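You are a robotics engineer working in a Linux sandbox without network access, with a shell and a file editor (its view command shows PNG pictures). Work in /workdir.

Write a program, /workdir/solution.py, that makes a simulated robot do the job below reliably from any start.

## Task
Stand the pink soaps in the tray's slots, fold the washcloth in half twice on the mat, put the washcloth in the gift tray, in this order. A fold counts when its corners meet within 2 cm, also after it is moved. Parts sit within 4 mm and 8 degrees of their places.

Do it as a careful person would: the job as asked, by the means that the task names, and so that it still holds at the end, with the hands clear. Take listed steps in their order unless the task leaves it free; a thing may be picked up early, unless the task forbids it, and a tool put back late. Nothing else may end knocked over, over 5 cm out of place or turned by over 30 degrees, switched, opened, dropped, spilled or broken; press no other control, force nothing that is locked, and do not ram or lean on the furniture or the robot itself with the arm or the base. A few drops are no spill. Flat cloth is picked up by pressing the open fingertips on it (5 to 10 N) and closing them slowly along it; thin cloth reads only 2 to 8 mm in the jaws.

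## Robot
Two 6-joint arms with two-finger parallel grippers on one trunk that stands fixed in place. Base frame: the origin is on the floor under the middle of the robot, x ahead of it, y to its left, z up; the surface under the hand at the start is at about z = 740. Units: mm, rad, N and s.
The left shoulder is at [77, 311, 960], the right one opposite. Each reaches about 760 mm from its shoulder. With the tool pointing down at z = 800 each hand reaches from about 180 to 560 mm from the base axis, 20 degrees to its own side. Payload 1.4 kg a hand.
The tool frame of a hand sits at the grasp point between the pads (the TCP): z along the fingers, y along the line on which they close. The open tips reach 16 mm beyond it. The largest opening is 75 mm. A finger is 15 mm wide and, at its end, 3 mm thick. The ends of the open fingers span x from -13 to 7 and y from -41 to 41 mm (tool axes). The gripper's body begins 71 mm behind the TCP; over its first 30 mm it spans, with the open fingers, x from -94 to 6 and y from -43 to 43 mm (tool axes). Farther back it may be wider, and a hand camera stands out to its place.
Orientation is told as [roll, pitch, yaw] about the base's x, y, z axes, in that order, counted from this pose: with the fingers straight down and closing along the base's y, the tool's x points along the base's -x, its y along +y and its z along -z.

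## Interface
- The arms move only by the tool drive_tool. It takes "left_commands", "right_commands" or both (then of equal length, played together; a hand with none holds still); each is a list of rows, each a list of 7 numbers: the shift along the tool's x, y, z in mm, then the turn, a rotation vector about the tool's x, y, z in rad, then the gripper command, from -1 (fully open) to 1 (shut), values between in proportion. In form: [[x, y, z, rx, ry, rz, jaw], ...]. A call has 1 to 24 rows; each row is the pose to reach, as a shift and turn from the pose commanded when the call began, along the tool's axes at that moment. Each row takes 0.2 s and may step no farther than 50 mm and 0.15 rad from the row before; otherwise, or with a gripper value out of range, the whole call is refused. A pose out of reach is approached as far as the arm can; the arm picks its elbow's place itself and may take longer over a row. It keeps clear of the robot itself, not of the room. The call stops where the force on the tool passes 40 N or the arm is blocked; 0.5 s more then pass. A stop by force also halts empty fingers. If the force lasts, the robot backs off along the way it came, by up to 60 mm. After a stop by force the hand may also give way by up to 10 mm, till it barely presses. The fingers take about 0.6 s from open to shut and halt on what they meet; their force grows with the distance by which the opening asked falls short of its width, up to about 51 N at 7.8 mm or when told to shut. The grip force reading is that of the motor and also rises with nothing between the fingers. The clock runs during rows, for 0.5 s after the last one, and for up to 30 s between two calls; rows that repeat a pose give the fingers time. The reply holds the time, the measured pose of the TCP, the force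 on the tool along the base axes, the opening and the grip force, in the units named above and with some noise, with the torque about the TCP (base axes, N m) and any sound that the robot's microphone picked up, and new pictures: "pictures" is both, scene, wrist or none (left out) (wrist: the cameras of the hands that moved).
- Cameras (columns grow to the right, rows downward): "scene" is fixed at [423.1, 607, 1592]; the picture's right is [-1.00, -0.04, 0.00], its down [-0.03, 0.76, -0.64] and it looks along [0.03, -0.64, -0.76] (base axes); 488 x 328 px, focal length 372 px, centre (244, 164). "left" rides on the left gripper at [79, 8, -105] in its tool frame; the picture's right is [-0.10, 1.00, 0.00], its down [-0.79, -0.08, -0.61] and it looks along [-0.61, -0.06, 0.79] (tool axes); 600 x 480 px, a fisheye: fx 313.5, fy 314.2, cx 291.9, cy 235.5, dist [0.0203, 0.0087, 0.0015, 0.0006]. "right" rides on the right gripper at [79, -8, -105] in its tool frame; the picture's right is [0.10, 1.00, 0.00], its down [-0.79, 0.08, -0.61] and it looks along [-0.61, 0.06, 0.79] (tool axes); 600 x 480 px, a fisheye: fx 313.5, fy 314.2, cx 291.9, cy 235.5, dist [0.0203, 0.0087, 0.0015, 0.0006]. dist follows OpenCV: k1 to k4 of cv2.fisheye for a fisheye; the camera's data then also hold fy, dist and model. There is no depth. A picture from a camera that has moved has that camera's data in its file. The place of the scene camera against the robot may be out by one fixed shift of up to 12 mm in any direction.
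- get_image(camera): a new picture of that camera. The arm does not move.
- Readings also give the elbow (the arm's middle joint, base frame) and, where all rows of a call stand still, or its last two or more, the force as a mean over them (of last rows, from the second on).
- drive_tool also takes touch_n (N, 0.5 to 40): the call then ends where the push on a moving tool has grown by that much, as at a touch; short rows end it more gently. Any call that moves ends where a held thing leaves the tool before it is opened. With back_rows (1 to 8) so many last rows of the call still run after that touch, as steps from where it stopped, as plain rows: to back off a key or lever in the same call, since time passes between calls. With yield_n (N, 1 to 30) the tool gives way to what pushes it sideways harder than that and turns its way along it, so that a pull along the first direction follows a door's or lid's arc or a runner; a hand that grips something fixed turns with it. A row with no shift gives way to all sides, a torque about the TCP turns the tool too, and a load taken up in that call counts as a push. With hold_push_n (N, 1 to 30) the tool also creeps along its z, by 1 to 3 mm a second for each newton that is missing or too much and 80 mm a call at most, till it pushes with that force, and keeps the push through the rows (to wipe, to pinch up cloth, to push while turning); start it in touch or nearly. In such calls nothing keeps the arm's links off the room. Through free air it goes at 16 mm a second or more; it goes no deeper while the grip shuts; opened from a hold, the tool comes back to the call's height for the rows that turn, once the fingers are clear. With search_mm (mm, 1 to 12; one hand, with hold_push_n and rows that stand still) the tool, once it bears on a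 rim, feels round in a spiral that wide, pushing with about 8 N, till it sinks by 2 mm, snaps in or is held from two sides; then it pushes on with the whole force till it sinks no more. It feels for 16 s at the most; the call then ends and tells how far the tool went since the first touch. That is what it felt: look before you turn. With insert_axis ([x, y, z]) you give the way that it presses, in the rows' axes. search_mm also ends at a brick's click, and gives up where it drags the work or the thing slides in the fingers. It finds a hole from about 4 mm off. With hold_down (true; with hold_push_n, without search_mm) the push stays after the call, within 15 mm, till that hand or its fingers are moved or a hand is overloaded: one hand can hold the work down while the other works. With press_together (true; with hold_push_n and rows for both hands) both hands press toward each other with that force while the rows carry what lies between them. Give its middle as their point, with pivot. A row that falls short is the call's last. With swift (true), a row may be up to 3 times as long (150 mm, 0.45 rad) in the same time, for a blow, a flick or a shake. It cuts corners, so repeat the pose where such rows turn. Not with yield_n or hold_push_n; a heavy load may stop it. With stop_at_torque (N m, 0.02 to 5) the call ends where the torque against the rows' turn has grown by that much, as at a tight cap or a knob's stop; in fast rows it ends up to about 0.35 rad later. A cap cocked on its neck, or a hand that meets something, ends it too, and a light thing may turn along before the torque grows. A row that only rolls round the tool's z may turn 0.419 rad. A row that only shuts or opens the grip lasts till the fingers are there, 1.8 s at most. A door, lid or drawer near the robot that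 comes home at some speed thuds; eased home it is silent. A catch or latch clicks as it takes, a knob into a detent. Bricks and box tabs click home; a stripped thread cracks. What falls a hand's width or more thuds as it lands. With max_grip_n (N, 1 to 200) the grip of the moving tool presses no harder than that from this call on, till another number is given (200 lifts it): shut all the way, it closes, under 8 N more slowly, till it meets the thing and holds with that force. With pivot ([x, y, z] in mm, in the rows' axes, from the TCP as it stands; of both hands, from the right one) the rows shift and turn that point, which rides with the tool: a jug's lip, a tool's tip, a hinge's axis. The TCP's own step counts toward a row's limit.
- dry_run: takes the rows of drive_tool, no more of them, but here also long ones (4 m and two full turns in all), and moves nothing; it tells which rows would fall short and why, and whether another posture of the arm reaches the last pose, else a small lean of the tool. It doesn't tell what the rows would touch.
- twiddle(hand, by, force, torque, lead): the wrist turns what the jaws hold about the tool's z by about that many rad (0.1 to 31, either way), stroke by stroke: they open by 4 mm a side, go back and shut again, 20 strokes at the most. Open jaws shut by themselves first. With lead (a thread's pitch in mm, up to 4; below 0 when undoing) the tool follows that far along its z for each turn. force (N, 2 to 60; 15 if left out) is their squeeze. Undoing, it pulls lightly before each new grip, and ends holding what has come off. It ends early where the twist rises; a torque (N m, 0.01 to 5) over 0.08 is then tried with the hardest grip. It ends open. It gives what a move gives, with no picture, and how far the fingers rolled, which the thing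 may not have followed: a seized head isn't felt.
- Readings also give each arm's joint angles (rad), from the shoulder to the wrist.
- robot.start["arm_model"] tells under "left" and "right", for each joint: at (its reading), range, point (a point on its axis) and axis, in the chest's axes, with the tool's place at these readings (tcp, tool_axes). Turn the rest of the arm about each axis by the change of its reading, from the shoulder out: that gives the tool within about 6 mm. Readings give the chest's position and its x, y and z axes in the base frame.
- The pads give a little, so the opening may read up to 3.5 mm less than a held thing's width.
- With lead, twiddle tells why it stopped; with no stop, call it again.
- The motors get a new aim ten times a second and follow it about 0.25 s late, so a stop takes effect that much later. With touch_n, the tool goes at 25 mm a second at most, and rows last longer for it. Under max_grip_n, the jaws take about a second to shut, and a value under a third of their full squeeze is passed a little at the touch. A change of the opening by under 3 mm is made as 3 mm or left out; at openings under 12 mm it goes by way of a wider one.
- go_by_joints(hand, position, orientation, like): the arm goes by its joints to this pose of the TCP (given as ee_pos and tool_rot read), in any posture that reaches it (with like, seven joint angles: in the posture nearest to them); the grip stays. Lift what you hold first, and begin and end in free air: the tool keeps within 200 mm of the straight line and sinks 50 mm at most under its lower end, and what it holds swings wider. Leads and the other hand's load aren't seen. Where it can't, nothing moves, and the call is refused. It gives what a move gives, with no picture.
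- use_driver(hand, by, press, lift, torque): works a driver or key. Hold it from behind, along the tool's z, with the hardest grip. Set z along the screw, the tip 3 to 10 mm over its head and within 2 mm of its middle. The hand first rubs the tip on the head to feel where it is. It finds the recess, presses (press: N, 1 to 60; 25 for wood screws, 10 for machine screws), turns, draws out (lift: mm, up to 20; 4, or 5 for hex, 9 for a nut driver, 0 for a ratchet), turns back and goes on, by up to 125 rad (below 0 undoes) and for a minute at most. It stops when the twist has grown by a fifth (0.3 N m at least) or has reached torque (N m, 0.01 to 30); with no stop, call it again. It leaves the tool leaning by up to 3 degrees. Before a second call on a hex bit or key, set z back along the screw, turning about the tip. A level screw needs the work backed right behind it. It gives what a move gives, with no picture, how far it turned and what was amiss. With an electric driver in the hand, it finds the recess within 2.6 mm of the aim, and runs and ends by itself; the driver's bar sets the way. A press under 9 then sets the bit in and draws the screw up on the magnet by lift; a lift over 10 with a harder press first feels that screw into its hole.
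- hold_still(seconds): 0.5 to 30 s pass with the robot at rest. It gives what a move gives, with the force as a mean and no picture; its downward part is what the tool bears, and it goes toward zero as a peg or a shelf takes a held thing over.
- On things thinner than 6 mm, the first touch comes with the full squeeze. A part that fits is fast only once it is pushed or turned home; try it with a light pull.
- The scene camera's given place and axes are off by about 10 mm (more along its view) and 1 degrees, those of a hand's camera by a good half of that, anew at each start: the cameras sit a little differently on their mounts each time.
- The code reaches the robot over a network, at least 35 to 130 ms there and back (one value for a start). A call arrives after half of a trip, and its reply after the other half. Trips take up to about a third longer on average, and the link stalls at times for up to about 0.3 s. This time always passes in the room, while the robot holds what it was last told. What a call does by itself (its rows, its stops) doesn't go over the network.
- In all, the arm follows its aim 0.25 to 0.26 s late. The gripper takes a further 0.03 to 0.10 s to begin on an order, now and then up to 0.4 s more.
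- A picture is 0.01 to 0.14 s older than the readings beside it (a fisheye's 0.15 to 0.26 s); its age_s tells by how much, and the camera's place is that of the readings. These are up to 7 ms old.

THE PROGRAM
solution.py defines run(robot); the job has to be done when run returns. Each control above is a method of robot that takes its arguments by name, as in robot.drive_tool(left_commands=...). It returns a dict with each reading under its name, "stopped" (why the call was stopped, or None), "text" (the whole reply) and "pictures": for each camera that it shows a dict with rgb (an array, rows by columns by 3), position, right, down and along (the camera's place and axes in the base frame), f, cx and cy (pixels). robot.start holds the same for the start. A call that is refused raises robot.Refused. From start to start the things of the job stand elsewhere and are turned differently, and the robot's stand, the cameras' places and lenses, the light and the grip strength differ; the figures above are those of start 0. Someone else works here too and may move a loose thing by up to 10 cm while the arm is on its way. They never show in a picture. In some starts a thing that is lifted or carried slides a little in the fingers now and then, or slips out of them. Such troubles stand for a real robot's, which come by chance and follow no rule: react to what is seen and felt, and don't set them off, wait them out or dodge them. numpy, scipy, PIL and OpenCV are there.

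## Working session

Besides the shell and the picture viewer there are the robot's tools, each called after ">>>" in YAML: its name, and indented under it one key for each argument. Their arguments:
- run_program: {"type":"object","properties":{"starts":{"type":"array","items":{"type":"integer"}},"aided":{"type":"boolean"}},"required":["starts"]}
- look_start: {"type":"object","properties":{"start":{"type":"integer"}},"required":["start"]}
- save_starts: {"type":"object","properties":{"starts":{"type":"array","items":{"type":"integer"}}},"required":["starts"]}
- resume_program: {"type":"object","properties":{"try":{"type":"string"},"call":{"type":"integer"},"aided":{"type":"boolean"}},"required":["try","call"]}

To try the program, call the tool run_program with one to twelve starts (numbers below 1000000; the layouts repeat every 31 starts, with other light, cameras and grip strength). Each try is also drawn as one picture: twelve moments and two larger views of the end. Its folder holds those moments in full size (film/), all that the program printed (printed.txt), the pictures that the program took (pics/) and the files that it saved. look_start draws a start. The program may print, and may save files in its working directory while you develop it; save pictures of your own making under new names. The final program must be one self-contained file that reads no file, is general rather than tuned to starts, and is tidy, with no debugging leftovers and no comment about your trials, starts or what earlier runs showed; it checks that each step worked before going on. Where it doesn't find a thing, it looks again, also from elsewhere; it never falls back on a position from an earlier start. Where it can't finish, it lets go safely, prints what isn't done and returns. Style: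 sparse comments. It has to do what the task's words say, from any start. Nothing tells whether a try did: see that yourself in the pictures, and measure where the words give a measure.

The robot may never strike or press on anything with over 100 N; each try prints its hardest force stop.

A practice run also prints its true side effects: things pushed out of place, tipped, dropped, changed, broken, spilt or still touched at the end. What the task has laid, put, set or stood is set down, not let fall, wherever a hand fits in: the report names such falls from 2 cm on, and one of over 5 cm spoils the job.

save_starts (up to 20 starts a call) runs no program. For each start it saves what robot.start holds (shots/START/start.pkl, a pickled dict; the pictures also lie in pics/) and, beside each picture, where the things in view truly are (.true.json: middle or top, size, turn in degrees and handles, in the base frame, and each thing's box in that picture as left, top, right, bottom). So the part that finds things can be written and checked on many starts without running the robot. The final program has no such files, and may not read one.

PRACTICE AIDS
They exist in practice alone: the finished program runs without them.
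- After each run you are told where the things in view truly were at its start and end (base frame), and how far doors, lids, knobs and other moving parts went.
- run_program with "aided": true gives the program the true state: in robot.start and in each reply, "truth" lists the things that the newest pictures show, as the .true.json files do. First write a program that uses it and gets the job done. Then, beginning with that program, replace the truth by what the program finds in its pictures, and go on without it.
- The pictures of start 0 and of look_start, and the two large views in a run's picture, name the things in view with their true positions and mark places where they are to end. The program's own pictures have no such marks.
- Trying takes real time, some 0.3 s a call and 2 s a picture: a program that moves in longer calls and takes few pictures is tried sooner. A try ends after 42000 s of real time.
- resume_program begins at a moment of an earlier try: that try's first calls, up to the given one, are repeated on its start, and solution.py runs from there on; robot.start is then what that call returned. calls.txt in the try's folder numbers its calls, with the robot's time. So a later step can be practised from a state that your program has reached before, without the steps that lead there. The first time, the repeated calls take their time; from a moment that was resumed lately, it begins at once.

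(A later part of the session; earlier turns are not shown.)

```bash
cd /workdir && ls && wc -l src/*.py
```

```text
ck
dev
exp
old
out
pics
runs
shots
solution.py
src
start0
   210 src/a_geometry.py
   553 src/b_vision.py
   544 src/c_robot.py
   481 src/d_soaps.py
   190 src/e_cloth_sight.py
   241 src/f_cloth_plan.py
   414 src/g_cloth.py
    21 src/h_main.py
  2654 total
```

```bash
cd /workdir && cat src/h_main.py && sed -n 1,330p src/g_cloth.py
```

```text
# ---------------------------------------------------------------- the job

def run(robot):
    rig = Rig(robot)
    soaps = Soaps(rig)
    cloth = Washcloth(rig, soaps)
    try:
        Survey(rig).run()
        soaps.run()
        note('SOAPS DONE')  #dev
        cloth.run()
        note('CLOTH DONE', cloth_truth(rig))  #dev
        soaps.recount()
        print("Done.")
    except (Trouble, robot.Refused) as trouble:
        note('TROUBLE', trouble)  #dev
        steps = ["standing the soaps in the slots", "folding the washcloth", "laying it in the tray"]
        print("Not done: %s (%s)." % (", ".join(steps[len(soaps.filled) == len(SLOT_YS):]), trouble))
    for step in (soaps.set_aside, rig.draw_back, lambda: rig.park(*rig.arms)):
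        with contextlib.suppress(Trouble, robot.Refused):
            step()
# ---------------------------------------------------------------- the cloth

class Washcloth:
    """Spreads the washcloth, folds it twice and lays it in the tray."""

    def __init__(self, rig, soaps):
        self.rig, self.soaps = rig, soaps
        self.random = np.random.default_rng(0)
        self.folds, self.frame, self.floor = 0, None, MAT_Z
        self.bottom_corner = self.ledges = self.overhang = None
        self.released, self.lays, self.poor_flats, self.poor_halves = [], [], [], []
        self.surprises = self.restarts = 0

    def run(self):
        for _ in range(60):
            try:
                if self.advance():
                    return
                self.surprises = 0
            except Surprise as surprise:
                note('SURPRISE', surprise)  #dev
                self.surprises += 1
                self.rig.draw_back()
                if self.surprises > 7:
                    raise Trouble(str(surprise))
        raise Trouble("the washcloth could not be folded neatly")

    def advance(self):
        """Look at the cloth and do the next thing that it needs; True if it needs nothing more."""
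        _T['frame'] = self.frame  #dev
        if _T['t'] > _T.setdefault('t0', _T['t']) + _T.get('limit', 1500): raise Trouble('time limit')  #dev
        self.soaps.check_tray()
        near = None if self.frame is None else self.frame[:2]
        outline = self.look(near, (190, 150, 105)[self.folds], self.floor + 3 + self.folds * LAYER / 2)
        if self.folds:
            half = (HALF, QUARTER)[self.folds - 1]
            frame, off = outline.folded_frame(self.frame, half, range(self.folds))
            sound = np.abs(off).max() < 25 and norm(frame[:2] - near) < 45 and self.surprises < 3
            if sound and self.folds == 1 and (aligned := self.align(moved(frame, across=(off[1] - off[3]) / 2))):
                self.fold_again(*aligned)
            elif not sound or self.folds == 1 or self.tidy(frame) > self.allowed_spread():
                self.unfold(frame, half, outline)
            elif self.floor == MAT_Z:
                self.stow(frame, outline)
            elif self.lies_in_tray(outline):
                return True
            else:
                self.unfold(frame, half, outline)
        else:
            flat = None if self.frame is None or self.surprises > 2 else outline.flat_frame(self.frame)
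            if flat is None or not self.fold(flat, outline):
                self.spread(outline)
        return False

    def allowed_spread(self):
        return min((17 if self.floor == MAT_Z else 18) + 0.5 * self.restarts, 19.5)

    def lies_in_tray(self, outline):
        local = to_local(self.soaps.tray, np.insert(outline.contour, 2, self.floor, axis=1))
        return box_distance(local[:, 0] - BED_X, local[:, 1], BED_HALF).max() < 8

    def spread(self, outline):
        """Lay the cloth out by two corners; where no two promise well, draw it out by one."""
        corners = [(place, inward, doubt + 0.8 * sum(norm(held - place[:2]) < 70 for held in self.released)) for place, inward, doubt in outline.corners()
                   if to_local(self.rig.mat, place)[0] > BENCH_FRONT + 4]
        pairs = sorted(((a[2] + b[2], [a, b]) for a, b in itertools.combinations(corners, 2) if 110 < norm(a[0] - b[0]) < 295), key=lambda pair: pair[0])
        plans, (frames, costs) = [], self.flat_places()
        for doubt, pair in pairs[:5]:
            if doubt < 5 and not any(cost < doubt for cost, _ in plans):
                plan = self.plan_spreading(pair, outline, frames, costs - costs[0])
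                plans += [(doubt + 0.3 * plan[0], plan)] if plan else []
        if plans:
            plan = min(plans, key=lambda plan: plan[0])[1]
        else:
            ways = itertools.product(sorted(corners, key=lambda corner: corner[2]), (290, 200))
            plan = next(filter(None, (self.plan_dragging(CORNER_GRIP, corner, outline, frames[0, :2], lift) for corner, lift in ways)), None)
        if plan is None:
            raise Surprise("the washcloth has no corner that a hand can take")
        note('SPREAD' if plans else 'DRAG', [r[0, :2] for r in plan[2].values()])  #dev
        self.handle(CORNER_GRIP, plan[2], outline)
        self.frame, self.released = plan[1][:4], self.released[-4:] + [rows[-1, :2] for rows in plan[2].values()]
        self.lays += [self.frame] if plans else []

    def unfold(self, frame, half, outline):
        """Take the top layer of the folded cloth by its corner and draw it out on the mat."""
        if _T.get('no redo'): raise Trouble('would unfold')  #dev
        corner = spots(frame, [18, 10] - half, self.floor + (2 * self.folds - 1) * LAYER - 4), frame[2] + frame[3] * np.pi / 2, 0
        plan = self.plan_dragging(TOP_GRIP, corner, outline, self.flat_places()[0][0, :2], 260)
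        self.folds, self.floor, self.released, self.restarts = 0, MAT_Z, [], self.restarts + 1
        if plan is None:
            raise Surprise("the folded washcloth is out of reach")
        note('UNFOLD')  #dev
        self.handle(TOP_GRIP, plan[2], outline)
        self.frame = plan[1][:4]

    def fold(self, flat, outline):
        """Fold the flat cloth along its middle; False if the hands can't get at it."""
        _T['frame'] = flat; note('FLAT', cloth_truth(self.rig))  #dev
        plan = self.plan_first_fold(flat)
        if plan:
            _T['frame'] = plan[1][4:8]; note('FOLD 1', plan[1][8], cloth_truth(self.rig))  #dev
            self.handle(EDGE_GRIP, plan[2], outline)
            self.folds, self.frame, self.lays = 1, moved(plan[1][:4], hand=plan[1][8]), []
        else:
            self.poor_flats += [moved(flat, turn=turn) for turn in np.arange(4) * np.pi / 2]
        return bool(plan)

    def close_view(self, frame, corner, z):
        """A view straight down on a corner of the cloth."""
        place, near = spots(frame, corner, z), np.array([[18, 18], [18, -15], [18, -45], [15, -75], [-45, -75]])
        view = self.rig.look_from(self.rig.nearer_arm(place), place, UP, spots(frame, corner + np.sign(corner) * np.r_[near, near[:, ::-1]], z))
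        keep_views('corner', [view], frame, corner, z, true_corners(self.rig))  #dev
        return view

    def corners_at(self, quarter):
        """Where in its frame the corners of the twice folded cloth are: the top one, the bottom one and those between."""
        z, corner = self.floor + 3 * LAYER, -QUARTER
        view = self.close_view(quarter, corner, z)
        top = corner_layers(view, quarter, corner, z)[0] + CURL
        side, end = (edge_end(view, quarter, corner, z - LAYER, k) for k in (0, 1))
        if self.floor == MAT_Z:
            bottom = in_frame(quarter, self.bottom_corner)
            second, self.overhang = np.array([bottom[0] + self.ledges[1], end[1]]), bottom[1] - end[1]
        else:
            # The lower layers may be hidden, but they can't reach farther from the creases than they are wide.
            second = np.array([max(end[0], corner[0] + HEM), end[1]])
            bottom = second + [-self.ledges[1], max(self.overhang - RETREAT, 0)]
        note('  seen', *[np.round(c, 1) for c in (top, bottom, second, side, end)], true_near(self.rig, quarter, corner))  #dev
        return np.array([top, bottom, second, side, end])

    def layers(self, half, last_seen):
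        """Where in the frame of the once folded cloth the corners of its top layer are, and those of the bottom one.

        A hidden bottom corner is taken to be where along x it was last seen, or else well under the top layer.
        """
        z, tops, bottoms = MAT_Z + 1.5 * LAYER, [], []
        for end, corner in enumerate(HALF * [[-1, 1], [-1, -1]]):
            view = self.close_view(half, corner, z)
            top, bottom = corner_layers(view, half, corner, z)
            side_ledge, end_ledge = (bottom - top) * np.sign(corner)
            if side_ledge < 2.5 and end_ledge > 5:
                last_seen[end] = edge_end(view, half, corner, z - LAYER, 1)[0]
            elif side_ledge > 1:
                last_seen[end] = top[0] - max(side_ledge, 3)
            elif end in last_seen:
                last_seen[end] = max(last_seen[end], top[0] - 3)
            bottom[0] = last_seen.get(end, top[0] + 5.5)
            note('  seen', top.round(1), bottom.round(1), 'ledges %.1f %.1f' % (side_ledge, end_ledge), true_near(self.rig, half, corner))  #dev
            tops.append(top)
            bottoms.append(bottom)
        tops, bottoms = np.array(tops), np.array(bottoms)
        bottoms[:, 1] = tops[:, 1] + (bottoms - tops)[:, 1].sum()
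        self.bottom_corner = spots(half, [bottoms[1, 0], bottoms[:, 1].mean() - CLOTH_HALF], MAT_Z)[:2]
        return tops, bottoms

    def align(self, half):
        """Stroke the top layer into the place that it needs for the second fold.

        Gives the cloth's frame and how much farther than usual its end has to be carried; None if it stays askew.
        """
        _T['frame'] = half; note('HALF', half, cloth_truth(self.rig))  #dev
        last_seen = {}
        for strokes_left in range(7, -1, -1):
            top, bottom = self.layers(half, last_seen)
            self.ledges = (top - bottom)[:, 0]
            sidewise, lengthwise = SIDE_LEDGES - self.ledges, (bottom - top)[0, 1] - END_LEDGE
            misses = np.abs([*sidewise, lengthwise]) / [7, 4.5, 3.3]
            if misses.max() < 1 or np.abs([*sidewise, lengthwise]).max() > 32 or not strokes_left:
                break
            end = int(lengthwise < 0) if misses.argmax() == 2 else misses.argmax()
            inward = misses.argmax() < 2 and sidewise[end] > 0
            shift = np.array([min(sidewise[end], 9 * inward), lengthwise * (end == (lengthwise < 0))])
            places = np.c_[np.full(24, 25 if inward else -20), np.linspace(92 - 184 * end, 0, 24)]
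            on_mat = np.abs(to_local(self.rig.mat, spots(half, places, MAT_Z))[:, :2]).max(1) < MAT_HALF - 35
            self.stroke(half, places[on_mat.argmax()], shift, MAT_Z + 2 * LAYER)
        if misses.max() > 1.7:
            return None
        edge = (top + bottom)[:, 0] / 2
        frame = moved(half, edge.mean() + HALF[0], bottom[0, 1] - HALF[1], (edge[1] - edge[0]) / (2 * CLOTH_HALF))
        return frame, lengthwise

    def fold_again(self, half, farther):
        costs = self.finishing_costs(half[None]).ravel()
        plan = best_plan(self.rig, self.rig.arms, costs, lambda arm: [second_fold(arm, half, farther)], self.soaps.solids(), IF_NEED_BE_NARROWLY)
        if plan is None:
            self.poor_halves.append(half)
            raise Surprise("the folded washcloth is out of reach")
        _T['frame'] = half; note('FOLD 2', half, farther, cloth_truth(self.rig))  #dev
        self.handle(END_GRIP, plan[2], None)
        self.folds, self.frame = 2, moved(half, across=-CLOTH_HALF / 2)

    def tidy(self, quarter):
        """Stroke the top layer of the twice folded cloth toward the corners under it; how far apart the corners are then."""
        _T['frame'] = quarter; note('QUARTER' if self.floor == MAT_Z else 'IN TRAY', quarter, cloth_truth(self.rig))  #dev
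        for strokes_left in range(3, -1, -1):
            corners = self.corners_at(quarter)
            spread = norm(corners - corners[:, None]).max()
            shift = corners[1] + np.array([self.ledges[1] - self.ledges[0], -RETREAT]) / 2 - corners[0]
            shift -= np.clip(shift, -2, 2)
            note('  spread %.1f' % spread)  #dev
            if spread < (14 if self.floor == MAT_Z else self.allowed_spread()) or not 1.5 < norm(shift) < 35 or not strokes_left:
                return spread
            self.stroke(quarter, 22 * unit(shift) - 8, shift, self.floor + 3.5 * LAYER)

    def stow(self, quarter, outline):
        self.soaps.inspect_tray()
        arm, (beds, askew) = self.rig.right, self.beds(quarter[3])
        costs = stowing_cost(arm, quarter, beds, self.soaps.tray) + askew
        plan = best_plan(self.rig, beds, costs, lambda bed: [into_tray(arm, quarter, bed, self.soaps.tray)], self.soaps.solids(), IF_NEED_BE_NARROWLY)
        if plan is None:
            self.poor_halves.append(moved(quarter, across=CLOTH_HALF / 2))
            raise Surprise("the folded washcloth can't be brought to the tray")
        _T['frame'] = quarter; note('STOW', cloth_truth(self.rig))  #dev
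        self.handle(STACK_GRIP, plan[2], outline)
        self.frame, self.floor = plan[1], self.bed_z()

    def look(self, near, radius, z):
        """The cloth's outline; it is sought within a radius of a place, then wherever it seems to be."""
        rig = self.rig
        for attempt in range(4):
            if near is None or attempt == 2:
                rig.park(*rig.arms)
                near = Outline([rig.scene_view()], rig.mat[0], z).centre
            views = rig.look(rig.nearer_arm(near), at_height(near, z), 170 + radius, 3, radius)
            outline = Outline(views, near, z)
            keep_views('cloth', views, near, z, truth('washcloth'), rig.mat, self.soaps.tray)  #dev
            note('look', outline.centre, int(outline.area), outline.whole, np.array([c[2] for c in outline.corners()][:5]), cloth_truth(rig))  #dev
            snap_outline(outline, views)  #dev
            if outline.whole:
                break
            near, radius = outline.centre, min(radius + 40, 220)
        return outline

    def places(self, half, elbow_room, reach, step=20):
        """Frames on and about the mat in which a rectangle has room; how awkward it is in each, and how far off the mat."""
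        rig, span = self.rig, np.arange(-reach, reach + 1, step)
        x, y, turn = np.array(list(itertools.product(span, span, np.arange(24) * np.pi / 12))).T
        frames = np.c_[to_world(rig.mat, np.c_[x, y, 0 * x])[:, :2], turn + heading(rig.mat[1][:, 0]), np.ones(len(x))]
        x, y, _ = np.moveaxis(to_local(rig.mat, placed(frames, rim(half, 300, 0)[0])[..., :3]), -1, 0)
        off_mat = np.maximum(np.maximum(np.abs(x), np.abs(y)) - MAT_HALF, 0).max(-1)
        points = placed(frames, np.vstack([rim(half + elbow_room, 30, 0)[0], np.zeros(4)]), MAT_Z + 8)[..., :3]
        gaps = [thing.gap(points).min(-1) for thing in (tray_box(self.soaps.tray), self.soaps.bystanders)]
        room = np.min(gaps + [x.min(-1) - BENCH_FRONT + 5, y.min(-1) - BENCH_RIGHT], axis=0)
        awkward = np.maximum(25 - room, 0) / 12 + np.maximum(5 - room, 0) / 6
        return frames[room > -5], awkward[room > -5], off_mat[room > -5]

    def flat_places(self):
        """The best frames to lay the cloth out in for the first fold, and their costs."""
        frames, awkward, off_mat = self.places(FLAT, np.array([15, 20]), 160)
        frames, costs = cheapest(1200, frames, awkward + off_mat / 50 + 1.5 * likeness(frames, self.poor_flats) + 0.3 * likeness(frames, self.lays[2:]))
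        frames, costs = np.vstack([frames, moved(frames, hand=-1)]), np.tile(costs, 2)
        return cheapest(300, frames, costs + joint_cost([first_fold(arm, frames, frames) for arm in self.rig.arms]))

    def plan_spreading(self, corners, outline, frames, costs):
        """Lay the cloth out by two corners in one of some frames."""
        def tasks(flat, order):
            pair = corners[::order]
            hand = np.sign(wrap(heading(outline.centre - pair[1][0][:2]) - heading(pair[0][0] - pair[1][0])))
            return [spreading(arm, corner, flat, hand) for arm, corner in zip(self.rig.arms, pair)]

        options, totals = [], []
        for order in (1, -1):
            edge = heading(order * (corners[0][0] - corners[1][0]))
            swing = np.abs(wrap(edge - frames[:, 2] - frames[:, 3] * np.pi / 2))
            options.append(np.c_[frames, np.full(len(frames), order)])
            totals.append(costs + joint_cost(tasks(frames, order)) + np.where(swing < 2, 0.2 * swing, np.inf))
        return best_plan(self.rig, np.vstack(options), np.concatenate(totals), lambda o: tasks(o[:4], int(o[4])), self.soaps.solids())

    def plan_dragging(self, grip, corner, outline, goal, lift):
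        """Draw the cloth by one corner till it lies about a goal."""
        frames, awkward, _ = self.places(DRAG_HALF, 15, 160)
        away = np.abs(wrap(frames[:, 2] - heading(corner[0][:2] - outline.centre)))
        frames, costs = cheapest(300, frames, awkward + norm(frames[:, :2] - goal) / 40 + 0.6 * away + self.random.uniform(0, 0.5, len(frames)))
        options = np.vstack([np.c_[frames, np.full(len(frames), i)] for i in (0, 1)])
        costs = np.concatenate([costs + dragging(arm, grip, corner, frames, lift).cost() for arm in self.rig.arms])
        return best_plan(self.rig, options, costs, lambda o: [dragging(self.rig.arms[int(o[4])], grip, corner, o[:4], lift)], self.soaps.solids())

    def beds(self, hand):
        """The frames in which the folded cloth fits into the tray."""
        tray = self.soaps.tray
        centre = to_world(tray, [BED_X, 0, 0])[:2]
        askew = np.tile([0, -0.12, 0.12], 4)
        turns = heading(tray[1][:, 0]) + np.repeat(np.arange(4), 3) * np.pi / 2 + askew
        return np.array([[*centre, turn, hand] for turn in turns]), 4 * np.abs(askew)

    def bed_z(self):
        return self.soaps.tray[0][2] + TRAY_FLOOR

    def finishing_costs(self, halves):
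        """What it costs to make the second fold in these frames with each arm, and to put the cloth in the tray."""
        rig, costs = self.rig, np.zeros(len(halves))
        for hand in (-1, 1):
            some = halves[:, 3] == hand
            if some.any():
                beds, askew = self.beds(hand)
                quarters = moved(halves[some], across=-CLOTH_HALF / 2)
                costs[some] = (stowing_cost(rig.right, quarters[:, None], beds, self.soaps.tray) + askew).min(-1)
        tasks = [second_fold(arm, halves) for arm in rig.arms]
        return np.array([costs + task.cost() + 7 * END_GRIP.snag(rig.mat, task.start) for task in tasks])

    def plan_first_fold(self, middle):
        """The options are the frame to lay the cloth in, the one to take it in and the end to carry afterwards."""
        def tasks(half, flat):
            return [first_fold(arm, flat, half) for arm in self.rig.arms]

        frames, awkward, off_mat = self.places(HALF, np.array([10, 30]), 120, 13)
        costs = awkward + (off_mat / 25) ** 2 + norm(frames[:, :2] - middle[:2]) / 300 + 1.5 * likeness(frames, self.poor_halves)
        frames, costs = cheapest(1500, frames, costs)
        finish = {hand: self.finishing_costs(moved(frames, hand=hand)).min(0) for hand in (1, -1)}
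        options, totals = [], []
        for turn, hand in itertools.product(np.arange(4) * np.pi / 2, (1, -1)):
            flat, halves = moved(middle, turn=turn, hand=hand * middle[3]), moved(frames, hand=hand)
            swing = np.abs(wrap(halves[:, 2] - flat[2]))
            cost = costs + joint_cost(tasks(halves, flat)) + np.where(swing < 1, 0.5 * swing, np.inf) + abs(np.sin(turn))
            for end in (1, -1):
                options.append(np.c_[halves, np.tile([*flat, end], (len(halves), 1))])
                totals.append(cost + finish[hand * end])
        return best_plan(self.rig, np.vstack(options), np.concatenate(totals), lambda o: tasks(o[:4], o[4:8]), self.soaps.solids())

    def press(self, grip, routes, outline):
        """Press the open fingers on the cloth at the start of their routes; how far off the hands were aimed for that."""
        rig, arms = self.rig, list(routes)
        offsets = {arm: np.zeros(3) for arm in arms}

        def poses(height):
            return {arm: shifted(fingers_at(grip.opened(routes[arm][0], grip.opening)), offsets[arm] + height * UP) for arm in arms}

        rig.park(*[arm for arm in rig.arms if arm not in routes])
        rig.swing({arm: arm.joints(pose) for arm, pose in poses(70).items()}, {arm: grip.opening for arm in arms})
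        if outline and not all(outline.agrees_with(rig.view(arm)) for arm in arms):
```

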